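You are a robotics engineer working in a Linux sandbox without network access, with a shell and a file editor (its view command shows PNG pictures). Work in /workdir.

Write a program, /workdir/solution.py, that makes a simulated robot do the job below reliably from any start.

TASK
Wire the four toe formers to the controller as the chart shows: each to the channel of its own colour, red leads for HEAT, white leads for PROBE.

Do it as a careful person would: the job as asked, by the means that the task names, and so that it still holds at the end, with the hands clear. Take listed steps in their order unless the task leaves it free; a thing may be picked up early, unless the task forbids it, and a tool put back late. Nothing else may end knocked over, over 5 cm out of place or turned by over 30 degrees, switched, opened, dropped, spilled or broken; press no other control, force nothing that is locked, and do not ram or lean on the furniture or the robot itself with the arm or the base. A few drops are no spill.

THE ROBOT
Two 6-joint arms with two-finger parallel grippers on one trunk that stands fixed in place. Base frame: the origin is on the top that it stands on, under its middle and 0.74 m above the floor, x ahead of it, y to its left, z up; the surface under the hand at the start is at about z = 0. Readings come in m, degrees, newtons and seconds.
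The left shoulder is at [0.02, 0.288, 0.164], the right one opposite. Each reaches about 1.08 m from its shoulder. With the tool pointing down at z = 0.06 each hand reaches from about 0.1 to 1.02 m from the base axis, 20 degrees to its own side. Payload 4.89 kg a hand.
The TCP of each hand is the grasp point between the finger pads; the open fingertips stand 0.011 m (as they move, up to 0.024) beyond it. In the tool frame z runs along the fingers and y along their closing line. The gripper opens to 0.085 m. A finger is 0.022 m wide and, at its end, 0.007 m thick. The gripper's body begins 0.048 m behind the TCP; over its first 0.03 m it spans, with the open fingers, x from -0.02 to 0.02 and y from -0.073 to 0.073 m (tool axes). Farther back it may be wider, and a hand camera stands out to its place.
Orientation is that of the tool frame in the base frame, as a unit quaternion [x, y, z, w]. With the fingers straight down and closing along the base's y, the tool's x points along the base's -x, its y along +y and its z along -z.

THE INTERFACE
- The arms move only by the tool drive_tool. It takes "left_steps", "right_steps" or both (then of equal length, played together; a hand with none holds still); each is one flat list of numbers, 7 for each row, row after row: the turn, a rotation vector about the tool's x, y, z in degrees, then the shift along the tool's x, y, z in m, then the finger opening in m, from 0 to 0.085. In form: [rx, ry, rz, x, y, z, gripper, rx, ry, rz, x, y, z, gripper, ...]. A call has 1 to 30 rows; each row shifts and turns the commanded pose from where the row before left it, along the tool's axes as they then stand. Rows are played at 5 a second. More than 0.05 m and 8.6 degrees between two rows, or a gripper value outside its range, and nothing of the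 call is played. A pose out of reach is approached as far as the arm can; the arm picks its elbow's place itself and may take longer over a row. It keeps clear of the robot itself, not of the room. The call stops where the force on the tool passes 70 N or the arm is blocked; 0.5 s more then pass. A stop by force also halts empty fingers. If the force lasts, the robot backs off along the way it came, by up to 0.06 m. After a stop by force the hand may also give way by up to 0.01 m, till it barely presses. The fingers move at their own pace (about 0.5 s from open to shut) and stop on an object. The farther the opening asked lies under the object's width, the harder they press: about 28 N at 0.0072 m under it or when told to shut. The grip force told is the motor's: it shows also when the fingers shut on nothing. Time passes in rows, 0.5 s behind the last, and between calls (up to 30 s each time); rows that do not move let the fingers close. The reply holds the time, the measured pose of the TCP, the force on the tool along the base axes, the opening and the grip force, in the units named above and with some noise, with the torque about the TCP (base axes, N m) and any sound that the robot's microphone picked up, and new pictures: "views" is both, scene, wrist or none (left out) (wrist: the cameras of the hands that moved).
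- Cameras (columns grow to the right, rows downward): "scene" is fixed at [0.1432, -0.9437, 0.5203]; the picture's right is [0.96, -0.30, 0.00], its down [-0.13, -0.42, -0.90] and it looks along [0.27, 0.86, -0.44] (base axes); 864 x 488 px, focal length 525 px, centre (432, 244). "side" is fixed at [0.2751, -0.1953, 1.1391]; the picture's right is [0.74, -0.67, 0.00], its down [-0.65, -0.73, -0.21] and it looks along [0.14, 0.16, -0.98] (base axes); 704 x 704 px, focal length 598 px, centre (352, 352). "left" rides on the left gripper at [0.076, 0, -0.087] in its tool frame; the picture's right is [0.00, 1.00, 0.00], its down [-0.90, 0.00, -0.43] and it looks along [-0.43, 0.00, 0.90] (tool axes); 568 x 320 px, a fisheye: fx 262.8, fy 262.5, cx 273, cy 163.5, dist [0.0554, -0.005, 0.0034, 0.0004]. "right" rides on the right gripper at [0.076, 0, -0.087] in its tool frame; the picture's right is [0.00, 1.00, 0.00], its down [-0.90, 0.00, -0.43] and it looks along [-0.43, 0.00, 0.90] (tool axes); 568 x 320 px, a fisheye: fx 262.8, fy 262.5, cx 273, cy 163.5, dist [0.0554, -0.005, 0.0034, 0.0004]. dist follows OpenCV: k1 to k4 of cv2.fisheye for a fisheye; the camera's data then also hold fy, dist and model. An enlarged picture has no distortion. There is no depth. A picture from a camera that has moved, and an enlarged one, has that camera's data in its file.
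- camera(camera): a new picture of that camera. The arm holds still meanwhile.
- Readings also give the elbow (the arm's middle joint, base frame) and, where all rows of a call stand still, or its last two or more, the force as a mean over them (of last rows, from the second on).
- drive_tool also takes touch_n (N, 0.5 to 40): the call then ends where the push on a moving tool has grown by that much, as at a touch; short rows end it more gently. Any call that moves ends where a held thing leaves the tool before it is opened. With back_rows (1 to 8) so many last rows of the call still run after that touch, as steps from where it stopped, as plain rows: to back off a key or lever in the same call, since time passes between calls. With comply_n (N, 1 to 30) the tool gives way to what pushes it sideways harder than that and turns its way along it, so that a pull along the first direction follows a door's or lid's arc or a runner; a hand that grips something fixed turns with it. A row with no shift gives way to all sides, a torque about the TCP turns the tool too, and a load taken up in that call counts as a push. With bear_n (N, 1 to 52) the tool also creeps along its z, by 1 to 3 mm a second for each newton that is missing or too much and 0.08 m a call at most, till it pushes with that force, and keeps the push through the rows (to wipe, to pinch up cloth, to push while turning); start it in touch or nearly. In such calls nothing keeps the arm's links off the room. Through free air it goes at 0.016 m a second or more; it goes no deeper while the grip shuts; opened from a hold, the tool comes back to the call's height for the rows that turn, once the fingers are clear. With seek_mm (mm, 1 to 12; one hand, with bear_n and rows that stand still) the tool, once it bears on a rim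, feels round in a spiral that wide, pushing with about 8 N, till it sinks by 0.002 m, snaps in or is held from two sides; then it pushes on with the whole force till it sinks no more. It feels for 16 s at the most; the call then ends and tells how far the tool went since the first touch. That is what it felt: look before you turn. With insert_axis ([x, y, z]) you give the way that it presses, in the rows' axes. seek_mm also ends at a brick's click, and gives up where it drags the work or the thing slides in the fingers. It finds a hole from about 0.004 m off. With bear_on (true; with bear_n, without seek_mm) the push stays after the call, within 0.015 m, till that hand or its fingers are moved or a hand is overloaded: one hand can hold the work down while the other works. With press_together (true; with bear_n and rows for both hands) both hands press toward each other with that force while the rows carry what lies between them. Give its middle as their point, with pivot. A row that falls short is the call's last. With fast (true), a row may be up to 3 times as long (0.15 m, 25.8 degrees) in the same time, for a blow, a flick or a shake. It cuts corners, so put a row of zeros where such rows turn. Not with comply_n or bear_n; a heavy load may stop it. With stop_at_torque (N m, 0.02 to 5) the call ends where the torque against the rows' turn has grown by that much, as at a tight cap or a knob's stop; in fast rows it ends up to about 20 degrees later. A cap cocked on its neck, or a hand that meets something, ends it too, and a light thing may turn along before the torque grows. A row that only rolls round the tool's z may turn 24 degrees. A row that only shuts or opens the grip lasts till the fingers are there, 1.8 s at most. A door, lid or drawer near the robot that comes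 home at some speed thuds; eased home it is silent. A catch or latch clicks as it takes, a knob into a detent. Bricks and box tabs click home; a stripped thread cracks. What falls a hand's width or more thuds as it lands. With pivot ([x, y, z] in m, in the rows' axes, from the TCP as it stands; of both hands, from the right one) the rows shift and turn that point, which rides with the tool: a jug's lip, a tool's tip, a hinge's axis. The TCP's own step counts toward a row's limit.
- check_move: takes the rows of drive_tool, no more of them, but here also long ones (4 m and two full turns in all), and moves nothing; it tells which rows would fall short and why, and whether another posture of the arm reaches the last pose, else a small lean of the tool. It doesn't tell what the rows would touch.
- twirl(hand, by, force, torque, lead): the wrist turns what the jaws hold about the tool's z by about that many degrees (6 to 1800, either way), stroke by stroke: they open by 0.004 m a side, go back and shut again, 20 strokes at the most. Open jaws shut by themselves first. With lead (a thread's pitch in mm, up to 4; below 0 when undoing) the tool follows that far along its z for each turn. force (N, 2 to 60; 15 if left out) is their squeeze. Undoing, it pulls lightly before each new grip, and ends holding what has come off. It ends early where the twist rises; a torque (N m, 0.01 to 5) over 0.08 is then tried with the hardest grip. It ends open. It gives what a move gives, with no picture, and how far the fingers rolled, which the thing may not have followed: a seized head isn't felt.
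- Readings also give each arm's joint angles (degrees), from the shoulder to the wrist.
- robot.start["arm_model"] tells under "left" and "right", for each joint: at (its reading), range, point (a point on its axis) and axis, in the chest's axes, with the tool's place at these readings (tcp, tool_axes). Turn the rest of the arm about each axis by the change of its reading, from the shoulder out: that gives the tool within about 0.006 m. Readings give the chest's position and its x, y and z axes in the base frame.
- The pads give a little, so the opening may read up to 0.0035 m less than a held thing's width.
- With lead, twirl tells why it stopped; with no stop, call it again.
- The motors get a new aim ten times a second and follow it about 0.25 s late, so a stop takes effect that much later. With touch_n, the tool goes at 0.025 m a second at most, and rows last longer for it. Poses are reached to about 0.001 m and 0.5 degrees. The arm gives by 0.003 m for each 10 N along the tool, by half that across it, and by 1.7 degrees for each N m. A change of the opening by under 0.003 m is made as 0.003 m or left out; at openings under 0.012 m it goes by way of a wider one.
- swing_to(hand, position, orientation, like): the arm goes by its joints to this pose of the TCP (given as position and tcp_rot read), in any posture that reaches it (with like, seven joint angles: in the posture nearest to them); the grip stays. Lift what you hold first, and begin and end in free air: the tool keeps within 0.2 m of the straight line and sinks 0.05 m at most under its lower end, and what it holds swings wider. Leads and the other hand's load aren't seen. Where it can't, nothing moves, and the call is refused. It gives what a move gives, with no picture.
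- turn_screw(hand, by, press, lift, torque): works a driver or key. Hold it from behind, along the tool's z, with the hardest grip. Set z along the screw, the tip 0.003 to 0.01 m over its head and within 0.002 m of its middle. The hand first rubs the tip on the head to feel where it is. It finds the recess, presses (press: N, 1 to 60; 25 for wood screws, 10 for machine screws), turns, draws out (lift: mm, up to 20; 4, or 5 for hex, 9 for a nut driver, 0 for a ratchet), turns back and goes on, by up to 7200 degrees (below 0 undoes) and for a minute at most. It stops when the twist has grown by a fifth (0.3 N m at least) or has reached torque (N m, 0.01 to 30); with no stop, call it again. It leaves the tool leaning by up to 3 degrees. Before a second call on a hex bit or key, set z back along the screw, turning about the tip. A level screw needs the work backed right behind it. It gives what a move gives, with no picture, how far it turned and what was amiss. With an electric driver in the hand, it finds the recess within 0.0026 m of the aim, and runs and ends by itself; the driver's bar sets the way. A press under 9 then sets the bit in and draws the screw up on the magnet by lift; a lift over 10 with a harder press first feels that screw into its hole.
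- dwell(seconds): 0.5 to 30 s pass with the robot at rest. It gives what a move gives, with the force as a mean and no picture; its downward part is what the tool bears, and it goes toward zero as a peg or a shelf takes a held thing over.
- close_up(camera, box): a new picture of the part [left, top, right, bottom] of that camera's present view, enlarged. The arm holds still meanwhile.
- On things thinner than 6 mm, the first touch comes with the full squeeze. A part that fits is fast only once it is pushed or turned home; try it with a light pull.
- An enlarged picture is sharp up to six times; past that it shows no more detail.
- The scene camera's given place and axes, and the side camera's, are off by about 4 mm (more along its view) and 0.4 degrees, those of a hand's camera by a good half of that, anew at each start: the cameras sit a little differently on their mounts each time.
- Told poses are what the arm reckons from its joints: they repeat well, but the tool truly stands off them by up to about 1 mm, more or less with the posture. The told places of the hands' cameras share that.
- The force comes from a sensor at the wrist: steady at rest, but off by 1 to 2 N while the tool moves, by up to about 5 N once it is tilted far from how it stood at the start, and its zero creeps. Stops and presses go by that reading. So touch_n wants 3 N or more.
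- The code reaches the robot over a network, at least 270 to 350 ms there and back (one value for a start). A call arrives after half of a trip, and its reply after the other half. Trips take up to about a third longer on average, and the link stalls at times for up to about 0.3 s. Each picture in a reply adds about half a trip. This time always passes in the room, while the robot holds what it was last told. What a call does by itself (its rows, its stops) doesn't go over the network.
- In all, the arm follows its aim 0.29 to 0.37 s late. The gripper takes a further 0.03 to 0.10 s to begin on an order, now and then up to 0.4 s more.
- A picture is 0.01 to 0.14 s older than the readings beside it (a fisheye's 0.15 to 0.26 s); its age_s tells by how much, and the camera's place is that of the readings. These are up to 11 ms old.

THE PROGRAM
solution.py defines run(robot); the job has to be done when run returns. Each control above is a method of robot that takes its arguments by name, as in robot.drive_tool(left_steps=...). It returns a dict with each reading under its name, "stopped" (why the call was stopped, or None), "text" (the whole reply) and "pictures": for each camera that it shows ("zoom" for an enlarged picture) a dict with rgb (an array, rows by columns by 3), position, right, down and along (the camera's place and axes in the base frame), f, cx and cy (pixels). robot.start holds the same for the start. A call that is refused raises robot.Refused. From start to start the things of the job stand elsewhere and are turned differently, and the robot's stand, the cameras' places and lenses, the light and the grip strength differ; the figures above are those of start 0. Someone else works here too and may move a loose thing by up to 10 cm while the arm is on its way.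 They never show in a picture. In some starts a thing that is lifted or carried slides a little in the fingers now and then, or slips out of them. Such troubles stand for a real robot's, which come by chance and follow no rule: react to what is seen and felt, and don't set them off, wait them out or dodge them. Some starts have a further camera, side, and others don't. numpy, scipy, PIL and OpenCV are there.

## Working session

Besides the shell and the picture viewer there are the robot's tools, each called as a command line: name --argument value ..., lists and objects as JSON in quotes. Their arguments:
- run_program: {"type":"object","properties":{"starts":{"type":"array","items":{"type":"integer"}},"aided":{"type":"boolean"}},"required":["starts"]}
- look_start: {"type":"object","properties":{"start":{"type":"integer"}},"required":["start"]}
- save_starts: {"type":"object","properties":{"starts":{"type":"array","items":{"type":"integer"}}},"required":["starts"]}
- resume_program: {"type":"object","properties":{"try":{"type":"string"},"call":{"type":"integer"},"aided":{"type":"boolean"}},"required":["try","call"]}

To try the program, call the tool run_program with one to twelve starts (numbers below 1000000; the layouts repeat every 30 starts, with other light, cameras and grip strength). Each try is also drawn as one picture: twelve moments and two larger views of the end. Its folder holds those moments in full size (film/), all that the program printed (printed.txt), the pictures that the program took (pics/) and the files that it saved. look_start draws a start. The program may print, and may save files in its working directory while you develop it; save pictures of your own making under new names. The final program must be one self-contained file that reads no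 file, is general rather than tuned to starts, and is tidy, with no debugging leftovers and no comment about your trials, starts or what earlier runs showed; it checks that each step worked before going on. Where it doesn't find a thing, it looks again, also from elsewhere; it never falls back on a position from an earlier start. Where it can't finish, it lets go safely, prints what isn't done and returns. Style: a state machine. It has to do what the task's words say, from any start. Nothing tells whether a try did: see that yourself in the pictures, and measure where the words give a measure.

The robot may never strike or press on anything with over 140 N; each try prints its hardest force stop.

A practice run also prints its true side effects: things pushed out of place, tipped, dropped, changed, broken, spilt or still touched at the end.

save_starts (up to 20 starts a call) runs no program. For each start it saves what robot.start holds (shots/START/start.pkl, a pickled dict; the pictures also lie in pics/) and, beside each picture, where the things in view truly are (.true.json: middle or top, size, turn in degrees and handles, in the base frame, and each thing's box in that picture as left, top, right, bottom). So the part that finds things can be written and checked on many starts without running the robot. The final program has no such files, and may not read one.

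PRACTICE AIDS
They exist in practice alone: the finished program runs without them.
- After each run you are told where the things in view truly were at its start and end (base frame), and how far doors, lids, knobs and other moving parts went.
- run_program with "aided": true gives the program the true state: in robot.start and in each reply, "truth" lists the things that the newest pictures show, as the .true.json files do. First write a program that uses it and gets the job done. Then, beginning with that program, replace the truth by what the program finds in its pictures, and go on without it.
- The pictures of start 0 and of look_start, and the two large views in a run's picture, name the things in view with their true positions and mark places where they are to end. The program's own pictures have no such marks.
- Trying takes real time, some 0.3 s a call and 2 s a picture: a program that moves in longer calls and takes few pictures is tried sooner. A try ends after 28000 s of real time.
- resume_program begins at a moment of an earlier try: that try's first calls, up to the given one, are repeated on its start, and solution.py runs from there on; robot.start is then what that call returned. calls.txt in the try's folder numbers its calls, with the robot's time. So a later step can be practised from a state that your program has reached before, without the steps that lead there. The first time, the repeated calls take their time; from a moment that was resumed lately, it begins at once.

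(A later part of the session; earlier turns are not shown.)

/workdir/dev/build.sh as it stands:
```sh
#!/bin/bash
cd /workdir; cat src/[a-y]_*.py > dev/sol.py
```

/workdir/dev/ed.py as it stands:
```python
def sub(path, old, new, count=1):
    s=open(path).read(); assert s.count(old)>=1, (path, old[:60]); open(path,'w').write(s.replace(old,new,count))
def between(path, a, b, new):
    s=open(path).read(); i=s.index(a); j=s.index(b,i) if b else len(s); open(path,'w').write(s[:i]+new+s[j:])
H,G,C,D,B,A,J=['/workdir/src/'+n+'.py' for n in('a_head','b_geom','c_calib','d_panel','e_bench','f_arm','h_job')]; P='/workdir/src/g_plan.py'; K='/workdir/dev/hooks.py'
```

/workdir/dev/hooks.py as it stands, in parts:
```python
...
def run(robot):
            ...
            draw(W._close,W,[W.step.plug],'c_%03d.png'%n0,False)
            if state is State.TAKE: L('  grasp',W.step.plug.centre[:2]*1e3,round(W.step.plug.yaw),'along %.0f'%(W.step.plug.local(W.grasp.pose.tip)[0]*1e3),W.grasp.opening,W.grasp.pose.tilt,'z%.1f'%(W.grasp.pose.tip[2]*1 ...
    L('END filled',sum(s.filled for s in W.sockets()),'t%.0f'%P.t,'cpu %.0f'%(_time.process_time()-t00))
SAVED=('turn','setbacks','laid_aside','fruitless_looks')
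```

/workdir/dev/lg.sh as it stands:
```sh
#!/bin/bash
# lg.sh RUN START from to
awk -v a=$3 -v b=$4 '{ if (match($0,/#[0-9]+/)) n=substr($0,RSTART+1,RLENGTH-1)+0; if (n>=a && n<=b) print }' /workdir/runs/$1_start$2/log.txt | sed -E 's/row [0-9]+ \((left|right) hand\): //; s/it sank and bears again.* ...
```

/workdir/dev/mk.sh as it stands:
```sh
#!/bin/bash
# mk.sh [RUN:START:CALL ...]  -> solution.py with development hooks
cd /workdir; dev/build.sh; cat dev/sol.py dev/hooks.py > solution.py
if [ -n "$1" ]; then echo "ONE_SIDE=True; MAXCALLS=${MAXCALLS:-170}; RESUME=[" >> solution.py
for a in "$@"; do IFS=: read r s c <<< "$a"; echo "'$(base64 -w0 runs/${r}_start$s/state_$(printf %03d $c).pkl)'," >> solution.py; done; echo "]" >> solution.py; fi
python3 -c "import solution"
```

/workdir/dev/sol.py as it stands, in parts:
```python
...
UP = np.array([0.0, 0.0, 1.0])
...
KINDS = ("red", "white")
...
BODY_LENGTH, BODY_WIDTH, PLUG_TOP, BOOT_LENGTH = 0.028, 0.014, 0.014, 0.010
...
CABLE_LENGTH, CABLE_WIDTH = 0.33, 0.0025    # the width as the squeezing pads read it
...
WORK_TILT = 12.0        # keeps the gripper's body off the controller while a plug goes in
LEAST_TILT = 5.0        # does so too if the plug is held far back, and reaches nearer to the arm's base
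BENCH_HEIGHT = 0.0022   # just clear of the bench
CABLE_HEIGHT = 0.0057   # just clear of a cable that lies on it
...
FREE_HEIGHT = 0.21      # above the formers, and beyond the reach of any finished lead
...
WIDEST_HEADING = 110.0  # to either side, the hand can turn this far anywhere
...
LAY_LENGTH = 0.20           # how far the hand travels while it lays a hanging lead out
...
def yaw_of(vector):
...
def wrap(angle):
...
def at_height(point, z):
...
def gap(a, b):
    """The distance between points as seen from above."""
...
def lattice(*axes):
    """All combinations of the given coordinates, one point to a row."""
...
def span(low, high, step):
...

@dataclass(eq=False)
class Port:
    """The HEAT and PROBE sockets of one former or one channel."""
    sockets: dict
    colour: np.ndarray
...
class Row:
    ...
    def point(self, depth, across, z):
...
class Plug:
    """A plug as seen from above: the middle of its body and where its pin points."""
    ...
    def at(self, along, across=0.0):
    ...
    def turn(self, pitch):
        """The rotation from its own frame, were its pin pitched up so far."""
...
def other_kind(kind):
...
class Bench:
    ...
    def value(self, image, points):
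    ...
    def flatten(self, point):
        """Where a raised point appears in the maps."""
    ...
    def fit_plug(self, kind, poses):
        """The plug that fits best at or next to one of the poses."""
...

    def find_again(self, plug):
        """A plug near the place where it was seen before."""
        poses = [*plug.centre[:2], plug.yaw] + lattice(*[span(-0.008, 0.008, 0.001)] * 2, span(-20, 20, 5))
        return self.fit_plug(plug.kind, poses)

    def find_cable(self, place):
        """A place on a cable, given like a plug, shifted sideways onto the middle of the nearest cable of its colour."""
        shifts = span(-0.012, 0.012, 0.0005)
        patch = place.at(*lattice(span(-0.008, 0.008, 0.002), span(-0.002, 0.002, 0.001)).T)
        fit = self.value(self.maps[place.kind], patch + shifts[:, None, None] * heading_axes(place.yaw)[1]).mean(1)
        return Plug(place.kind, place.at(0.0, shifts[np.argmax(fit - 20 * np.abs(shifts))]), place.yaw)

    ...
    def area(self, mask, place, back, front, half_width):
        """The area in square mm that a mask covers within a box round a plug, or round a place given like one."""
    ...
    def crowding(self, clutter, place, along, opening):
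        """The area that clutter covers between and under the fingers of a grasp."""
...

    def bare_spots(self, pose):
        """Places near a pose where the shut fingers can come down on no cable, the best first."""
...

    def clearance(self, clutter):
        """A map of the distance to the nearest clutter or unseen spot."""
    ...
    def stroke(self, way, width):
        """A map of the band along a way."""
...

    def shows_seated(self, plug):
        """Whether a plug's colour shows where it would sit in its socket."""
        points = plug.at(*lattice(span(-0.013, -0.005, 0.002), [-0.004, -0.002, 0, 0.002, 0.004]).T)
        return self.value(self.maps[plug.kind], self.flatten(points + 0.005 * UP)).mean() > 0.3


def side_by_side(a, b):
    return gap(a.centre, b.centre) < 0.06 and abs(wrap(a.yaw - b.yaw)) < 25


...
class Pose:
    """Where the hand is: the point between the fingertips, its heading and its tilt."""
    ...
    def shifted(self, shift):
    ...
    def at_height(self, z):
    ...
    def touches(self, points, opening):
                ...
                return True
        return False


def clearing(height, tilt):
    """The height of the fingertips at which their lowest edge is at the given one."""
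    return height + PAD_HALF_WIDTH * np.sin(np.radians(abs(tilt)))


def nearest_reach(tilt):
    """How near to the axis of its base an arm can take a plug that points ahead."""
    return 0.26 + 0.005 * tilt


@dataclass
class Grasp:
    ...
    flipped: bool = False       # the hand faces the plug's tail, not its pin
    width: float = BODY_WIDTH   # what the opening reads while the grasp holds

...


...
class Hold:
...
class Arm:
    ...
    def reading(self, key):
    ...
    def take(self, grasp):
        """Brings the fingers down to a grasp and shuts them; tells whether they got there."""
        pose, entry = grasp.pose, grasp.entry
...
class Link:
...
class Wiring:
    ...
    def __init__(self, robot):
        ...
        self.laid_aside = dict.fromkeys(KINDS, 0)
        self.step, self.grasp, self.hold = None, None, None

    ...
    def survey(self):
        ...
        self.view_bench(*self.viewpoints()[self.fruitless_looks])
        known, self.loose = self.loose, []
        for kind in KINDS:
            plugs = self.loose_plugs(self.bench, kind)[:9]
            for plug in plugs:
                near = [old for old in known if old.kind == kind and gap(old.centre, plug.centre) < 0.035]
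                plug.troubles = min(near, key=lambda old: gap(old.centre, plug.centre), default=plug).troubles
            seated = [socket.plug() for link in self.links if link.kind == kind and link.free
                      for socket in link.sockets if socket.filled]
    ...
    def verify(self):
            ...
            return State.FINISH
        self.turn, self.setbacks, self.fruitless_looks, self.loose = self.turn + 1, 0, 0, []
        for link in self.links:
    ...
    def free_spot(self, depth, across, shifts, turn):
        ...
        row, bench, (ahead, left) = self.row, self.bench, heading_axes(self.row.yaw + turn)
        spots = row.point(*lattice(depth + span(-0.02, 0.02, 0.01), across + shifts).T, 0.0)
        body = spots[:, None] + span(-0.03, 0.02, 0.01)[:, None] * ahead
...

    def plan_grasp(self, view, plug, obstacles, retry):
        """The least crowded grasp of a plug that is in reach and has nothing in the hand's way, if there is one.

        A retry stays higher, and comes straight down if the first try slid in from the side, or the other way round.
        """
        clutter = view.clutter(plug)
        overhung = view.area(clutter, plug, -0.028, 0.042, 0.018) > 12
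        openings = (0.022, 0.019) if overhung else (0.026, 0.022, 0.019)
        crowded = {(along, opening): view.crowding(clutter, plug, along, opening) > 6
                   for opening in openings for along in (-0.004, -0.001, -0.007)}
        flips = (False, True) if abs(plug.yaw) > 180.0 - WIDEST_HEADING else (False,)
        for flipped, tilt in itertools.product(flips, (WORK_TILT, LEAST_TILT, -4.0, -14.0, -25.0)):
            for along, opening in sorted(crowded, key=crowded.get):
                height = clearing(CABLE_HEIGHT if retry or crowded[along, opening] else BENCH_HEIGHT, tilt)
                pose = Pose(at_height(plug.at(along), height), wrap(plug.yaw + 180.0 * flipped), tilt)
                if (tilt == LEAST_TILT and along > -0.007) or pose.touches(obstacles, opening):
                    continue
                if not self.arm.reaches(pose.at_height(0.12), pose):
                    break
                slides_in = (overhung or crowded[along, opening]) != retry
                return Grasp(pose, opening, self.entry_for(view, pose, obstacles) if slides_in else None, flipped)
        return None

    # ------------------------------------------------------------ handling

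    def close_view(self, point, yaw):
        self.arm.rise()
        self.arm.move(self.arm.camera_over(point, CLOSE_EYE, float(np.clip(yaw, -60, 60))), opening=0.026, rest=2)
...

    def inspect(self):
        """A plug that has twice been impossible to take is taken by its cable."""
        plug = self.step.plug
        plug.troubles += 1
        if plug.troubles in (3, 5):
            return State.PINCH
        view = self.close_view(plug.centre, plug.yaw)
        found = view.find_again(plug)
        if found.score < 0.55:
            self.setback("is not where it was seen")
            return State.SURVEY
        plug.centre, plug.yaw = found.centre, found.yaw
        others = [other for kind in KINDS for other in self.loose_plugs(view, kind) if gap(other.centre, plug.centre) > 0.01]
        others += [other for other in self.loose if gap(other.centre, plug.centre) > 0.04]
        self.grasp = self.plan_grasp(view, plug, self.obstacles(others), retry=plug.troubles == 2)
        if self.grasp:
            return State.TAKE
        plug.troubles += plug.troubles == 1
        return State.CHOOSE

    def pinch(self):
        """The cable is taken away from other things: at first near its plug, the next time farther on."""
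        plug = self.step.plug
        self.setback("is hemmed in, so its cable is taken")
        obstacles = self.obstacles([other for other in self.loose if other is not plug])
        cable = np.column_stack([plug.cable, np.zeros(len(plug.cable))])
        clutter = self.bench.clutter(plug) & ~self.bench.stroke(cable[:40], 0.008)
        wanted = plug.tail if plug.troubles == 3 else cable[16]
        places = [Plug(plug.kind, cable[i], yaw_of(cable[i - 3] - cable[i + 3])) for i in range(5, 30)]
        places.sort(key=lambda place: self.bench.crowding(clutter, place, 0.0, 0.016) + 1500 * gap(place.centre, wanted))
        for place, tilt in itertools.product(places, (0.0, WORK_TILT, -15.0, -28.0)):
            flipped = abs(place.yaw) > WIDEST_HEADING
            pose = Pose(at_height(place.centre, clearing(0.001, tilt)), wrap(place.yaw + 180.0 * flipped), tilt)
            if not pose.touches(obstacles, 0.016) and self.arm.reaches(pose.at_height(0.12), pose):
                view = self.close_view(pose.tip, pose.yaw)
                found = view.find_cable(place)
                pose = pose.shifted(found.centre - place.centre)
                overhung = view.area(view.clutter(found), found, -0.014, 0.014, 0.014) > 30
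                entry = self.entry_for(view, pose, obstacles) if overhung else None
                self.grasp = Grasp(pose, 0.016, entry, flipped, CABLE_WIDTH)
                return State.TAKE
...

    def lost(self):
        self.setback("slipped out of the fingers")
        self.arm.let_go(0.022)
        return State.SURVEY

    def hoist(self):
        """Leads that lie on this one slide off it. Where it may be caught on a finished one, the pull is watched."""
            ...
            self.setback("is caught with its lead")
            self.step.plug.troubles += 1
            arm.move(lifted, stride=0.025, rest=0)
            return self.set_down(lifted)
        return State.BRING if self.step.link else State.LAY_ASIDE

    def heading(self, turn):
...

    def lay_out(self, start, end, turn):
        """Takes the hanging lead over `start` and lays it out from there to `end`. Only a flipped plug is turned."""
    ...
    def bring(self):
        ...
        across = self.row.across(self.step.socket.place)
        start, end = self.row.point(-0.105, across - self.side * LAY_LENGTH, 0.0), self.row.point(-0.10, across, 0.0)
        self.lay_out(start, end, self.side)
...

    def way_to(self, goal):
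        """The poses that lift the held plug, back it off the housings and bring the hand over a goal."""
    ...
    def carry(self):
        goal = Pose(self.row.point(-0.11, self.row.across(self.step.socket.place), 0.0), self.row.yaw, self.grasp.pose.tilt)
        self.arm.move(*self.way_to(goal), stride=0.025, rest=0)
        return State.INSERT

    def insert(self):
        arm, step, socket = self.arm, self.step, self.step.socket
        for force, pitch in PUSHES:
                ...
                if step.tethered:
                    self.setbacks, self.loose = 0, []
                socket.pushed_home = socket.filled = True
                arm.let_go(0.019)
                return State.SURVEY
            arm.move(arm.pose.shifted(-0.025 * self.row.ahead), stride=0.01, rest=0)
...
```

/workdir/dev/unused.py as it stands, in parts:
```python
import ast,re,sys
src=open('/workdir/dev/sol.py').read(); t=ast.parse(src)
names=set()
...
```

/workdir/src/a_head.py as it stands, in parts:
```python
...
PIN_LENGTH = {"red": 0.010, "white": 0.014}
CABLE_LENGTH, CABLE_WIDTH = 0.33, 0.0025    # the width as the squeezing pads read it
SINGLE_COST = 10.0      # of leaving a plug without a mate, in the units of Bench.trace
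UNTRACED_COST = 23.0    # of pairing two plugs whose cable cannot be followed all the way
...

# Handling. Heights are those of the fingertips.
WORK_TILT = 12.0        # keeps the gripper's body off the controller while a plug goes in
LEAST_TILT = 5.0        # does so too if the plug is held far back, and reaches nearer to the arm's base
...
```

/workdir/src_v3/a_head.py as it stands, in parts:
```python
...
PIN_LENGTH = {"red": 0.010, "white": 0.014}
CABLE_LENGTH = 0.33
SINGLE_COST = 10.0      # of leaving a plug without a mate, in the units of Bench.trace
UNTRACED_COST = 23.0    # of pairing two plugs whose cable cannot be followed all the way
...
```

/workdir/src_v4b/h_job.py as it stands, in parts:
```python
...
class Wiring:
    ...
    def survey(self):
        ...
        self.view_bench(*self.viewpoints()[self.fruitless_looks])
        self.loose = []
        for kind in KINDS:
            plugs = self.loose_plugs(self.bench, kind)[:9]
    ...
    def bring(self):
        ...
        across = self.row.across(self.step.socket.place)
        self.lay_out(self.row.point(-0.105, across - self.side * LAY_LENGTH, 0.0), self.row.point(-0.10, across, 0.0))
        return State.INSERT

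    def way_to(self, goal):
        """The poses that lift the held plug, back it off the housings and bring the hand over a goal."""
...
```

View /workdir/v/a.png

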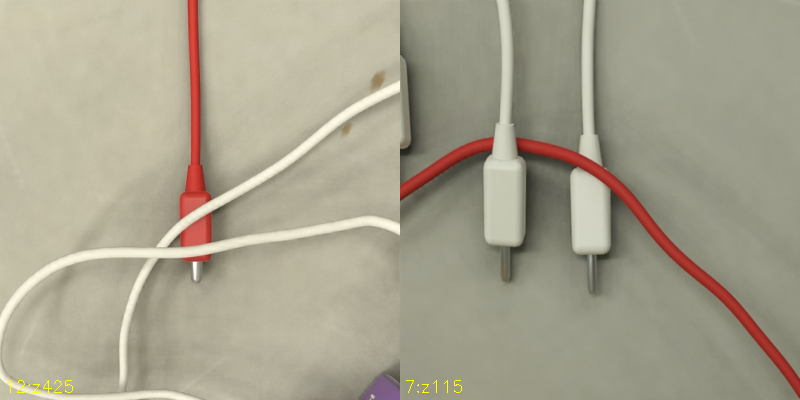

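```bash
cd /workdir; dev/lg.sh 028 44 638 696 | grep -v "check\|^CHOOSE\|^INSPECT" | cut -c1-110; python3 dev/sh.py -s 330 -c 3 028:44:b638,b656,b673,b696,z697,z705
```

```text
  -> purple HEAT 1st (474,155) 147 0.77 curl 76 mate (518,-74) d4.3 T0
!! CHAOS pinch
PINCH #638 t1470
!! A red plug is hemmed in, so its cable is taken.
   #640 r n8  tip[ 427.4 -513.7  227.9] F[-0.1  0.   0. ] w25.6 
TAKE #641 t1476
   #642 r n6  tip[ 353.8 -534.7   23.9] F[ 0.5 -0.3  0.1] w15.6 
   #643 r n8 touch tip[ 354.7 -534.9    1.3] F[-0.1  0.1  0.5] w15.6 
   #644 r n2  tip[ 354.7 -534.9    1.4] F[ 0.6  0.  -0.1] w2.9 
HOIST #644 t1484
   #645 r n20  tip[ 350.3 -553.9  440.5] F[-0.4  0.1 -0.2] w2.9 
BRING #645 t1488
!! CHAOS slip high
   #646 r n2  tip[ 350.3 -553.9  440.4] F[-0.5  0.2 -0.2] w19.6  thud, thud
   #647 r n2  tip[ 350.3 -553.9  440.5] F[-0.3  0.2 -0.3] w0.0 
   #648 r n24  tip[364.1 -58.8 441. ] F[-0.2  0.   0. ] w0.0 
   #649 r n24  tip[ 370.2 -259.2   66. ] F[-0.2  0.  -0.1] w0.0 
PUT_DOWN #649 t1503
   #650 r n10  tip[ 290.6 -169.2   65.1] F[ 0.2 -0.3  0.1] w0.0 
!! A red plug slipped out of the fingers.
   #651 r n2  tip[ 290.2 -169.3   65.1] F[ 0.2 -0.3  0.2] w22.0 
   #652 r n2  tip[ 290.5 -168.8   95.9] F[ 0.2  0.  -0.4] w22.0 
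SURVEY #652 t1510
   #653 r n4  tip[ 289.9 -169.1  210.6] F[-0.4  0.3 -0.2] w22.0 
   #654 r n16  tip[ 371.3 -359.1  396.8] F[0. 0. 0.] w85.1 
  -> purple HEAT 1st (415,83) -160 0.86 curl 159 mate (545,116) d3.4 T0
   #657 r n10  tip[ 425.2 -427.8  229.1] F[-0.3  0.1  0.1] w25.6 
  grasp [ 385.5 -492.7] 161 along -4 0.026 12.0 z4.5 FLIP   0.86
TAKE #664 t1522
   #665 r n13  tip[ 389.6 -493.3   24.9] F[0.2 0.3 0.1] w25.6 
   #666 r n7 touch tip[ 389.4 -494.4    5.2] F[-0.2  0.3  0. ] w25.6 
   #667 r n2  tip[ 389.4 -494.4    5.5] F[-0.2  0.3  0.7] w19.6 
!! A red plug could not be taken.
   #668 r n2  tip[ 389.4 -494.4    5.4] F[-0.5  0.4  0. ] w26.4 
   #669 r n2  tip[ 389.5 -494.4   35.3] F[ 0.   0.3 -0.3] w26.4 
   #670 r n30 touch tip[ 389.4 -494.3  209.7] F[-0.2  0.8 -0.6] w26.4 
SURVEY #670 t1543
   #671 r n8  tip[ 370.3 -359.3  396.1] F[-0.3  0.2 -0.1] w84.7 
  -> purple HEAT 1st (545,116) -175 0.75 curl -156 mate (414,81) d4.5 T0
   #674 r n10  tip[ 390.  -557.4  227.8] F[-0.2  0.3  0.2] w26.0 
  grasp [ 354.2 -623.2] 175 along -4 0.026 12.0 z4.5 FLIP   0.75
TAKE #681 t1552
   #682 r n12  tip[ 358.5 -623.9   24.2] F[ 0.1  0.7 -0.2] w26.0 
   #683 r n7 touch tip[ 358.3 -623.6    4.8] F[0.  0.6 0.3] w26.0 
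   #684 r n2  tip[ 358.3 -623.6    4.8] F[0.  0.4 0.4] w14.1 
HOIST #684 t1562
   #685 r n20  tip[ 308.6 -624.1  440.5] F[ 0.4  0.1 -0.6] w14.1 
BRING #685 t1567
   #686 r n25  tip[364.1 -59.9 441.2] F[ 0.6 -0.5 -0.2] w14.1 
   #687 r n24  tip[ 370.4 -259.1   66.8] F[-0.1 -0.2  0.5] w14.1 
PUT_DOWN #687 t1579
   #688 r n10  tip[ 291.2 -168.7   66.3] F[ 0.5 -0.8  0.1] w14.1 
   #689 r n1  tip[ 290.8 -168.1   37.1] F[-0.2 -0.4  0. ] w14.1 
   #690 r n9 touch tip[ 291.2 -168.6    6.6] F[ 0.  -0.4  0.2] w14.1 
   #691 r n2  tip[ 291.2 -168.6    6.7] F[ 0.2 -0.2  0.5] w22.0 
   #692 r n2  tip[ 290.9 -168.8   36.5] F[-0.2 -0.4 -0.1] w22.0 
SURVEY #692 t1590
   #693 r n6  tip[ 289.6 -168.3  212. ] F[ 0.4 -0.8  0.1] w22.0 
   #694 r n16  tip[ 370.3 -358.6  398.3] F[-0.1  0.   0.3] w85.1 
  -> blue PROBE 2nd (103,59) -8 0.52 curl -124 mate (312,5) d4.1 T0
```

View /workdir/v/a.png

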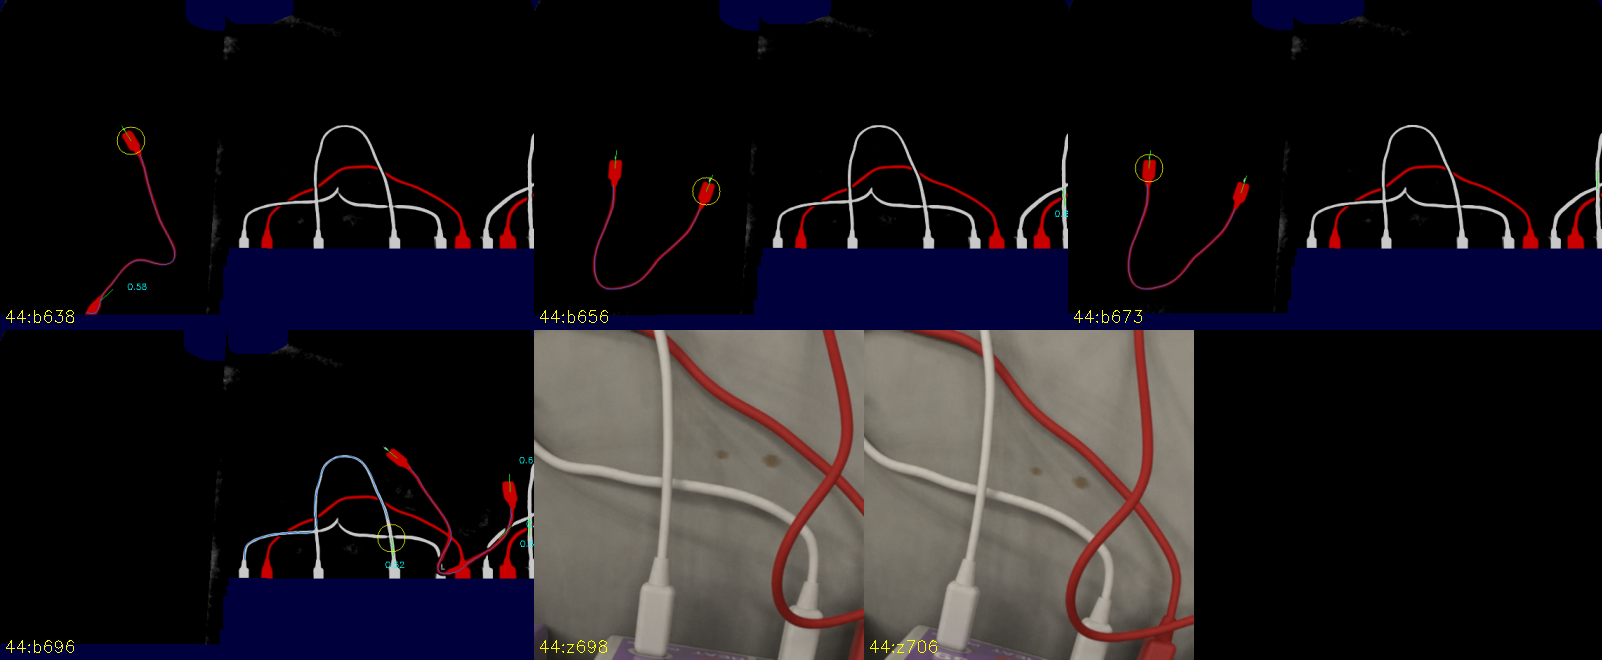

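```bash
cd /workdir; cat > dev/e4.py <<'EOF'
import sys; sys.path.insert(0,'/workdir/dev')
from ed import *
sub(H,"CABLE_LENGTH, CABLE_WIDTH = 0.33, 0.0025    # the width as the squeezing pads read it\n","CABLE_LENGTH = 0.33\n")
sub(H,"\n# Handling. Heights",'''
# What the opening reads while the fingers hold a cable, a plug by its faces, or one that may be rolled onto its edge.
CABLE_WIDTHS, FACE_WIDTHS, ROLLED_WIDTHS = (0.001, 0.004), (0.0125, 0.0155), (0.0125, 0.0205)

# Handling. Heights''')
between(B,"    def find_again(self","    def find_cable",'''    def find_again(self, plug):
        """A plug near the place where it was seen before. One that lies raised on cables seems to have shifted."""
        for reach in (0.008, 0.018):
            poses = [*plug.centre[:2], plug.yaw] + lattice(*[span(-reach, reach, 0.001)] * 2, span(-20, 20, 5))
            found = self.fit_plug(plug.kind, poses)
            if found.score > 0.55:
                return found
        return None

''')
sub(B,"    def bare_spots(self",'''    def is_crossed(self, plug):
        """Whether a cable lies across the top of a plug. One of its own colour may also run under it."""
        own = self.clutter(plug) & (self.maps[plug.kind] > 0.5)
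        flanks = [self.area(own, Plug(plug.kind, plug.at(0.0, side), plug.yaw), -0.03, 0.03, 0.004) for side in (-0.013, 0.013)]
        return min(flanks) > 6 or self.area(self.maps[other_kind(plug.kind)] > 0.5, plug, -0.019, 0.014, 0.006) > 15

    def bare_spots(self''')
between(B,"    def shows_seated(self","\n\ndef side_by_side",'''    def shows_seated(self, plug):
        """Whether a plug's colour shows where it would sit in its socket, or whatever hides that place."""
        points = plug.at(*lattice(span(-0.013, -0.005, 0.002), [-0.004, -0.002, 0, 0.002, 0.004]).T)
        own, hidden = (self.value(maps[plug.kind], self.flatten(points + 0.005 * UP)).mean() for maps in (self.maps, self.hidden))
        return own > 0.3 * (1 - hidden) or hidden > 0.7
''')
between(A,"    width: float = BODY_WIDTH","\n\n@dataclass\nclass Hold",'''    widths: tuple = ROLLED_WIDTHS

    @property
    def fit(self):
        """Whether a plug held like this can be plugged in."""
        return self.widths != CABLE_WIDTHS and not self.flipped and self.pose.tilt >= LEAST_TILT
''')
sub(A,'''            return False
        self.grip(0.0)
        return True
''','''            return False
        return self.shut(grasp)

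    def shut(self, grasp):
        """Among cables the fingers shut on a plug step by step: a cable trapped beside it must not be squeezed."""
        if grasp.widths == FACE_WIDTHS:
            for opening in np.arange(FACE_WIDTHS[1], grasp.opening - 0.003, 0.0032)[::-1]:
                self.grip(opening)
                if self.width > opening + 0.0008 or self.reading("grip_force") > 2.5:
                    return False
        self.grip(0.0)
        return True
''')
sub(A,'"""Brings the fingers down to a grasp and shuts them; tells whether they got there."""','"""Brings the fingers down to a grasp and shuts them; tells whether nothing was in their way."""')
sub(J,"        self.step, self.grasp, self.hold","        self.tried = []         # the plugs that were tried in vain since one was last taken\n        self.step, self.grasp, self.hold")
sub(J,"        known, self.loose = self.loose, []\n","        self.loose = []\n")
between(J,"                near = [old for old in known","            seated = [socket.plug() for link",'''                plug.troubles = max((old.troubles for old in self.tried
                                     if old.kind == kind and gap(old.centre, plug.centre) < 0.03), default=0)
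''')
sub(J,"self.fruitless_looks, self.loose = self.turn + 1","self.fruitless_looks, self.tried = self.turn + 1")
sub(J,"span(-0.02, 0.02, 0.01), across + shifts","span(-0.04, 0.02, 0.01), across + shifts")
between(J,"    def plan_grasp(self","    # ------------------------------------------------------------ handling",'''    def plan_grasp(self, view, plug, obstacles, retry):
        """The least crowded grasp of a plug that is in reach and has nothing in the hand's way, if there is one.

        The fingers slide in from the side if a cable crosses the plug, or if one next to it may hang in the air.
        Finished leads do hang like that; a retry assumes the opposite.
        """
        clutter, crossed = view.clutter(plug), view.is_crossed(plug)
        flanked = view.area(clutter, plug, -0.028, 0.042, 0.018) > 12
        hanging = any(link.clearance(plug.centre[None])[0] < 0.03 for link in self.links if not link.free) != retry
        openings = (0.022, 0.019) if flanked else (0.026, 0.022, 0.019)
        crowded = {(along, opening): crossed or view.crowding(clutter, plug, along, opening) > 6
                   for opening in openings for along in (-0.004, -0.001, -0.007)}
        flips = (False, True) if abs(plug.yaw) > 180.0 - WIDEST_HEADING else (False,)
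        for flipped, tilt in itertools.product(flips, (WORK_TILT, LEAST_TILT, -4.0, -14.0, -25.0)):
            for along, opening in sorted(crowded, key=crowded.get):
                among_cables = crowded[along, opening]
                height = clearing(CABLE_HEIGHT if among_cables or retry else BENCH_HEIGHT, tilt)
                pose = Pose(at_height(plug.at(along), height), wrap(plug.yaw + 180.0 * flipped), tilt)
                if (tilt == LEAST_TILT and along > -0.007) or pose.touches(obstacles, opening):
                    continue
                if not self.arm.reaches(pose.at_height(0.12), pose):
                    break
                entry = self.entry_for(view, pose, obstacles) if crossed or (hanging and (flanked or among_cables)) else None
                return Grasp(pose, opening, entry, flipped, FACE_WIDTHS if among_cables else ROLLED_WIDTHS)
        return None

''')
between(J,"    def inspect(self","    def lost",'''    def inspect(self):
        """A plug that has twice been impossible to take is taken by its cable, provided that it was clearly seen."""
        plug = self.step.plug
        plug.troubles += 1
        self.tried.append(plug)
        if plug.troubles in (3, 5) and plug.score > 0.6:
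            return State.PINCH
        view = self.close_view(plug.centre, plug.yaw)
        found = view.find_again(plug)
        if not found:
            self.setback("is not where it was seen")
            return State.SURVEY
        plug.centre, plug.yaw, plug.score = found.centre, found.yaw, max(plug.score, found.score)
        others = [other for kind in KINDS for other in self.loose_plugs(view, kind) if gap(other.centre, plug.centre) > 0.01]
        others += [other for other in self.loose if gap(other.centre, plug.centre) > 0.04]
        self.grasp = self.plan_grasp(view, plug, self.obstacles(others), retry=plug.troubles == 2)
        if self.grasp:
            return State.TAKE
        plug.troubles = max(plug.troubles, 2)
        return State.CHOOSE

    def pinch(self):
        """The cable is taken away from other things: near its plug, or farther on if that failed or a twin lies there.

        A folded lead can lie with one strand on top of the other. Only the upper one is taken then, so that it unfolds.
        """
        plug = self.step.plug
        self.setback("is hemmed in, so its cable is taken")
        others = [other for other in self.loose if other is not plug]
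        twins = [other for other in others if other.kind == plug.kind and gap(other.centre, plug.centre) < 0.035]
        obstacles = self.obstacles(others)
        cable = np.column_stack([plug.cable, np.zeros(len(plug.cable))])
        clutter = self.bench.clutter(plug) & ~self.bench.stroke(cable[:40], 0.008)
        wanted = cable[16] if twins or plug.troubles > 3 else plug.tail
        places = [Plug(plug.kind, cable[i], yaw_of(cable[i - 3] - cable[i + 3])) for i in range(5, 30)]
        places.sort(key=lambda place: self.bench.crowding(clutter, place, 0.0, 0.016) + 1500 * gap(place.centre, wanted))
        for place, tilt in itertools.product(places, (0.0, WORK_TILT, -15.0, -28.0)):
            flipped = abs(place.yaw) > WIDEST_HEADING
            stacked = any(gap(twin.cable[:40], place.centre).min() < 0.007 for twin in twins)
            tip = at_height(place.centre, clearing(CABLE_HEIGHT if stacked else 0.001, tilt))
            pose = Pose(tip, wrap(place.yaw + 180.0 * flipped), tilt)
            if not pose.touches(obstacles, 0.016) and self.arm.reaches(pose.at_height(0.12), pose):
                view = self.close_view(pose.tip, pose.yaw)
                found = view.find_cable(place)
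                pose = pose.shifted(found.centre - place.centre)
                overhung = not stacked and view.area(view.clutter(found), found, -0.014, 0.014, 0.014) > 30
                self.grasp = Grasp(pose, 0.016, self.entry_for(view, pose, obstacles) if overhung else None, flipped, CABLE_WIDTHS)
                return State.TAKE
        return State.CHOOSE

    def holding(self):
        return self.grasp.widths[0] < self.arm.width < self.grasp.widths[1]

    def take(self):
        arm, plug = self.arm, self.step.plug
        if not (arm.take(self.grasp) and self.holding()):
            self.setback("could not be taken")
            arm.let_go(self.grasp.opening, warily=True)
            return State.SURVEY
        self.tried = []
        centre = at_height(plug.centre, arm.width / 2)
        self.hold = Hold(plug.turn(0.0).inv().apply(arm.tip - centre) * [1, 0, 1], self.grasp.pose.tilt)
        if not self.step.tethered:
            return State.HOIST
        return State.CARRY if self.grasp.fit else State.PUT_DOWN

''')
sub(J,"            self.step.plug.troubles += 1\n","            self.tried.append(self.step.plug)\n")
sub(J,"        return State.BRING if self.step.link else State.LAY_ASIDE\n",'''        if not self.step.link:
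            return State.LAY_ASIDE
        return State.BRING if self.grasp.fit else State.PUT_DOWN
''')
sub(J,"def lay_out(self, start, end, turn):","def lay_out(self, start, end, turn=0.0):")
between(J,"        start, end = self.row.point(-0.105","    def way_to",'''        self.lay_out(self.row.point(-0.105, across - self.side * LAY_LENGTH, 0.0), self.row.point(-0.10, across, 0.0))
        return State.INSERT

''')
sub(J,"self.setbacks, self.loose = 0, []","self.setbacks = 0")
sub(J,"                arm.let_go(0.019)\n","                arm.let_go(arm.width + 0.005)\n")
sub(J,'''        self.arm.move(*self.way_to(goal), stride=0.025, rest=0)
        if not self.holding():
            return self.lost()
        self.setbacks, step.plug.troubles = self.setbacks + 1, 0
''','''        if self.arm.tip[2] > FREE_HEIGHT:
            self.lay_out(spot - LAY_LENGTH * away * self.row.left, spot, away)
        else:
            self.arm.move(*self.way_to(goal), stride=0.025, rest=0)
        if not self.holding():
            return self.lost()
        self.setbacks += 1
''')
sub(J,"        arm.let_go(0.022)\n        return State.SURVEY\n\n    def lay_aside","        arm.let_go(max(0.022, arm.width + 0.006))\n        return State.SURVEY\n\n    def lay_aside")
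sub(K,"SAVED=('turn','setbacks','laid_aside','fruitless_looks')","SAVED=('turn','setbacks','laid_aside','fruitless_looks')")
sub(K,"'FLIP' if W.grasp.flipped else '',","'FLIP' if W.grasp.flipped else '','among' if W.grasp.widths==FACE_WIDTHS else '',")
EOF
python3 dev/e4.py; MAXCALLS=45 dev/mk.sh 028:42:322 028:33:143 028:46:195 028:32:538 028:33:286; python3 dev/unused.py; for a in 42:322 33:143 46:195 32:538 33:286; do ls runs/028_start${a%:*}/state_${a#*:}.pkl; done
```

```text
once: []
undefined: []
consts once: []
long lines: 2 lines 1460
runs/028_start42/state_322.pkl
runs/028_start33/state_143.pkl
runs/028_start46/state_195.pkl
runs/028_start32/state_538.pkl
runs/028_start33/state_286.pkl
```

resume_program --try "028_start33" --call 143

```text
start 33: the program ran to its end; ended at 457 s after 49 calls; force stops 0; side effects: none; picture: runs/030_start33/film.png
truly, at the start (base frame, m): red heater lead middle [0.273, 0.403, 0.003]; red heater plug middle [0.377, 0.426, 0.007], turned -91.0 degrees; red heater plug middle [0.377, 0.378, 0.007], turned -91.0 degrees; white probe lead middle [0.317, -0.267, 0.003]; white probe plug middle [0.416, -0.223, 0.007], turned -79.0 degrees; white probe plug middle [0.425, -0.27, 0.007], turned -79.0 degrees; red heater lead middle [0.207, 0.096, 0.003]; red heater plug middle [0.31, 0.123, 0.007], turned -89.0 degrees; red heater plug middle [0.311, 0.075, 0.007], turned -89.0 degrees; white probe lead middle [0.287, 0.002, 0.003]; white probe plug middle [0.395, -0.004, 0.007], turned -106.0 degrees; white probe plug middle [0.382, -0.05, 0.007], turned -106.0 degrees; red heater lead middle [0.387, -0.363, 0.003]; red heater plug middle [0.494, -0.366, 0.007], turned -105.0 degrees; red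 heater plug middle [0.481, -0.412, 0.007], turned -105.0 degrees; white probe lead middle [0.256, 0.231, 0.003]
truly, at the end (base frame, m): red heater lead middle [0.273, 0.403, 0.003]; red heater plug middle [0.377, 0.426, 0.007], turned -90.0 degrees; red heater plug middle [0.377, 0.378, 0.007], turned -91.0 degrees; white probe lead middle [0.41, -0.494, 0.004]; white probe plug middle [0.323, -0.387, 0.009], turned 27.0 degrees; white probe plug middle [0.53, -0.427, 0.008], turned -52.0 degrees; red heater lead middle [0.329, 0.332, 0.024]; red heater plug middle [0.456, 0.33, 0.034], turned -20.0 degrees; red heater plug middle [0.303, 0.21, 0.007], turned -158.0 degrees; white probe lead middle [0.411, -0.622, 0.011]; white probe plug middle [0.277, -0.611, 0.007], turned -88.0 degrees; white probe plug middle [0.521, -0.575, 0.008], turned 99.0 degrees; red heater lead middle [0.387, -0.363, 0.003]; red heater plug middle [0.494, -0.366, 0.007], turned -105.0 degrees; red heater plug middle [0.481, -0.412, 0.007], turned -105.0 degrees; white probe lead middle [0.374, -0.044, 0.02]
```

resume_program --try "028_start46" --call 195

```text
start 46: the program ran to its end; ended at 577 s after 46 calls; force stops 0; side effects: tf heat36 lead b is still touched; picture: runs/031_start46/film.png
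truly, at the start (base frame, m): red heater lead middle [0.31, 0.431, 0.003]; red heater plug middle [0.415, 0.448, 0.007], turned -94.0 degrees; red heater plug middle [0.412, 0.4, 0.007], turned -94.0 degrees; white probe lead middle [0.215, -0.203, 0.003]; white probe plug middle [0.323, -0.2, 0.007], turned -101.0 degrees; white probe plug middle [0.314, -0.247, 0.007], turned -101.0 degrees; red heater lead middle [0.261, 0.214, 0.003]; red heater plug middle [0.366, 0.198, 0.007], turned -112.0 degrees; red heater plug middle [0.348, 0.153, 0.007], turned -112.0 degrees; white probe lead middle [0.275, -0.03, 0.003]; white probe plug middle [0.383, -0.015, 0.007], turned -95.0 degrees; white probe plug middle [0.378, -0.063, 0.007], turned -95.0 degrees; red heater lead middle [0.313, -0.297, 0.003]; red heater plug middle [0.417, -0.275, 0.007], turned -92.0 degrees; red heater plug middle [0.416, -0.323, 0.007], turned -92.0 degrees; white probe lead middle [0.314, 0.346, 0.003]
truly, at the end (base frame, m): red heater lead middle [0.31, 0.431, 0.003]; red heater plug middle [0.415, 0.448, 0.007], turned -94.0 degrees; red heater plug middle [0.412, 0.4, 0.007], turned -94.0 degrees; white probe lead middle [0.412, -0.43, 0.005]; white probe plug middle [0.532, -0.505, 0.008], turned -132.0 degrees; white probe plug middle [0.311, -0.528, 0.008], turned 149.0 degrees; red heater lead middle [0.316, 0.311, 0.009]; red heater plug middle [0.456, 0.33, 0.034], turned -90.0 degrees; red heater plug middle [0.303, 0.177, 0.007], turned -162.0 degrees; white probe lead middle [0.396, -0.543, 0.014]; white probe plug middle [0.278, -0.597, 0.007], turned 66.0 degrees; white probe plug middle [0.523, -0.57, 0.007], turned -93.0 degrees; red heater lead middle [0.43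, -0.515, 0.006]; red heater plug middle [0.316, -0.442, 0.007], turned 42.0 degrees; red heater plug middle [0.526, -0.417, 0.008], turned -38.0 degrees; white probe lead middle [0.388, 0.175, 0.021]
```

resume_program --try "028_start42" --call 322

```text
start 42: the program ran to its end; ended at 819 s after 46 calls; force stops 0; side effects: tf heat39 lead a is still touched; picture: runs/032_start42/film.png
truly, at the start (base frame, m): red heater lead middle [0.422, 0.282, 0.003]; red heater plug middle [0.496, 0.358, 0.007], turned -57.0 degrees; red heater plug middle [0.522, 0.318, 0.007], turned -57.0 degrees; white probe lead middle [0.294, -0.328, 0.003]; white probe plug middle [0.399, -0.296, 0.007], turned -87.0 degrees; white probe plug middle [0.399, -0.345, 0.007], turned -87.0 degrees; red heater lead middle [0.232, 0.087, 0.003]; red heater plug middle [0.339, 0.091, 0.007], turned -101.0 degrees; red heater plug middle [0.33, 0.044, 0.007], turned -101.0 degrees; white probe lead middle [0.316, -0.163, 0.003]; white probe plug middle [0.408, -0.106, 0.007], turned -71.0 degrees; white probe plug middle [0.424, -0.152, 0.007], turned -72.0 degrees; red heater lead middle [0.258, -0.48, 0.003]; red heater plug middle [0.342, -0.415, 0.007], turned -66.0 degrees; red heater plug middle [0.362, -0.459, 0.007], turned -66.0 degrees; white probe lead middle [0.232, 0.231, 0.003]
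truly, at the end (base frame, m): red heater lead middle [0.355, 0.087, 0.021]; red heater plug middle [0.456, 0.13, 0.034], turned -90.0 degrees; red heater plug middle [0.456, 0.028, 0.035], turned -90.0 degrees; white probe lead middle [0.391, -0.682, 0.013]; white probe plug middle [0.265, -0.602, 0.007], turned 47.0 degrees; white probe plug middle [0.53, -0.616, 0.009], turned -61.0 degrees; red heater lead middle [0.389, 0.102, 0.02]; red heater plug middle [0.456, 0.23, 0.034], turned 37.0 degrees; red heater plug middle [0.456, -0.034, 0.034], turned -142.0 degrees; white probe lead middle [0.395, -0.26, 0.02]; white probe plug middle [0.458, -0.126, 0.034], turned -112.0 degrees; white probe plug middle [0.458, -0.39, 0.034], turned -90.0 degrees; red heater lead middle [0.314, -0.321, 0.009]; red heater plug middle [0.293, -0.176, 0.007], turned -12.0 degrees; red heater plug middle [0.456, -0.36, 0.034], turned -90.0 degrees; white probe lead middle [0.384, 0.068, 0.016]
```

resume_program --try "028_start33" --call 286

```text
start 33: the program ran to its end; ended at 764 s after 47 calls; force stops 0; side effects: tf heat37 lead a is still touched; picture: runs/033_start33/film.png
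truly, at the start (base frame, m): red heater lead middle [0.273, 0.403, 0.003]; red heater plug middle [0.377, 0.426, 0.007], turned -91.0 degrees; red heater plug middle [0.377, 0.378, 0.007], turned -91.0 degrees; white probe lead middle [0.317, -0.267, 0.003]; white probe plug middle [0.416, -0.223, 0.007], turned -79.0 degrees; white probe plug middle [0.425, -0.27, 0.007], turned -79.0 degrees; red heater lead middle [0.207, 0.096, 0.003]; red heater plug middle [0.31, 0.123, 0.007], turned -89.0 degrees; red heater plug middle [0.311, 0.075, 0.007], turned -89.0 degrees; white probe lead middle [0.287, 0.002, 0.003]; white probe plug middle [0.395, -0.004, 0.007], turned -106.0 degrees; white probe plug middle [0.382, -0.05, 0.007], turned -106.0 degrees; red heater lead middle [0.387, -0.363, 0.003]; red heater plug middle [0.494, -0.366, 0.007], turned -105.0 degrees; red heater plug middle [0.481, -0.412, 0.007], turned -105.0 degrees; white probe lead middle [0.256, 0.231, 0.003]
truly, at the end (base frame, m): red heater lead middle [0.273, 0.403, 0.003]; red heater plug middle [0.377, 0.426, 0.007], turned -90.0 degrees; red heater plug middle [0.377, 0.378, 0.007], turned -91.0 degrees; white probe lead middle [0.41, -0.494, 0.004]; white probe plug middle [0.323, -0.387, 0.009], turned 27.0 degrees; white probe plug middle [0.53, -0.427, 0.008], turned -52.0 degrees; red heater lead middle [0.39, 0.203, 0.023]; red heater plug middle [0.456, 0.33, 0.034], turned -68.0 degrees; red heater plug middle [0.455, 0.067, 0.035], turned -106.0 degrees; white probe lead middle [0.411, -0.622, 0.011]; white probe plug middle [0.277, -0.611, 0.007], turned -88.0 degrees; white probe plug middle [0.521, -0.575, 0.008], turned 99.0 degrees; red heater lead middle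 [0.387, -0.363, 0.003]; red heater plug middle [0.494, -0.366, 0.007], turned -105.0 degrees; red heater plug middle [0.481, -0.412, 0.007], turned -105.0 degrees; white probe lead middle [0.348, -0.013, 0.022]
```

```bash
cd /workdir; ls; ls dev; wc -l src/*; ls -d */ | head -50
```

```text
__pycache__
dev
pics
runs
shots
solution.py
src
src_v1
src_v2
src_v3
src_v4a
src_v4b
start0
v
base0.py
build.sh
cal0.py
cal1.py
e1.py
e2.py
e3.py
e4.py
e_ins.py
e_ins2.py
ed.py
ex1.py
ex2.py
ex3.py
exlib.py
exp1.py
g1.py
g2.py
h_keep.py
hooks.py
hooks_v3.py
inhand.pkl
inhand.py
layouts.pkl
layouts.py
lg.sh
mk.sh
mont.py
notake.sh
offs.pkl
replay.py
sh.py
show1.py
sol.py
solution_014.py
solution_019.py
st.sh
sum.sh
t_bench.py
t_cal2.py
t_cal3.py
t_cross.py
t_ext.py
t_hand.py
t_hand2.py
t_hand3.py
t_hand4.py
t_hand5.py
t_hand6.py
t_hand7.py
t_hand8.py
t_off.py
t_plan.py
t_ports.py
t_trail.py
t_w.py
unused.py
util.py
   60 src/a_head.py
   85 src/b_geom.py
   74 src/c_calib.py
  115 src/d_panel.py
  291 src/e_bench.py
  263 src/f_arm.py
   89 src/g_plan.py
  483 src/h_job.py
 1460 total
__pycache__/
dev/
pics/
runs/
shots/
src/
src_v1/
src_v2/
src_v3/
src_v4a/
src_v4b/
start0/
v/
```

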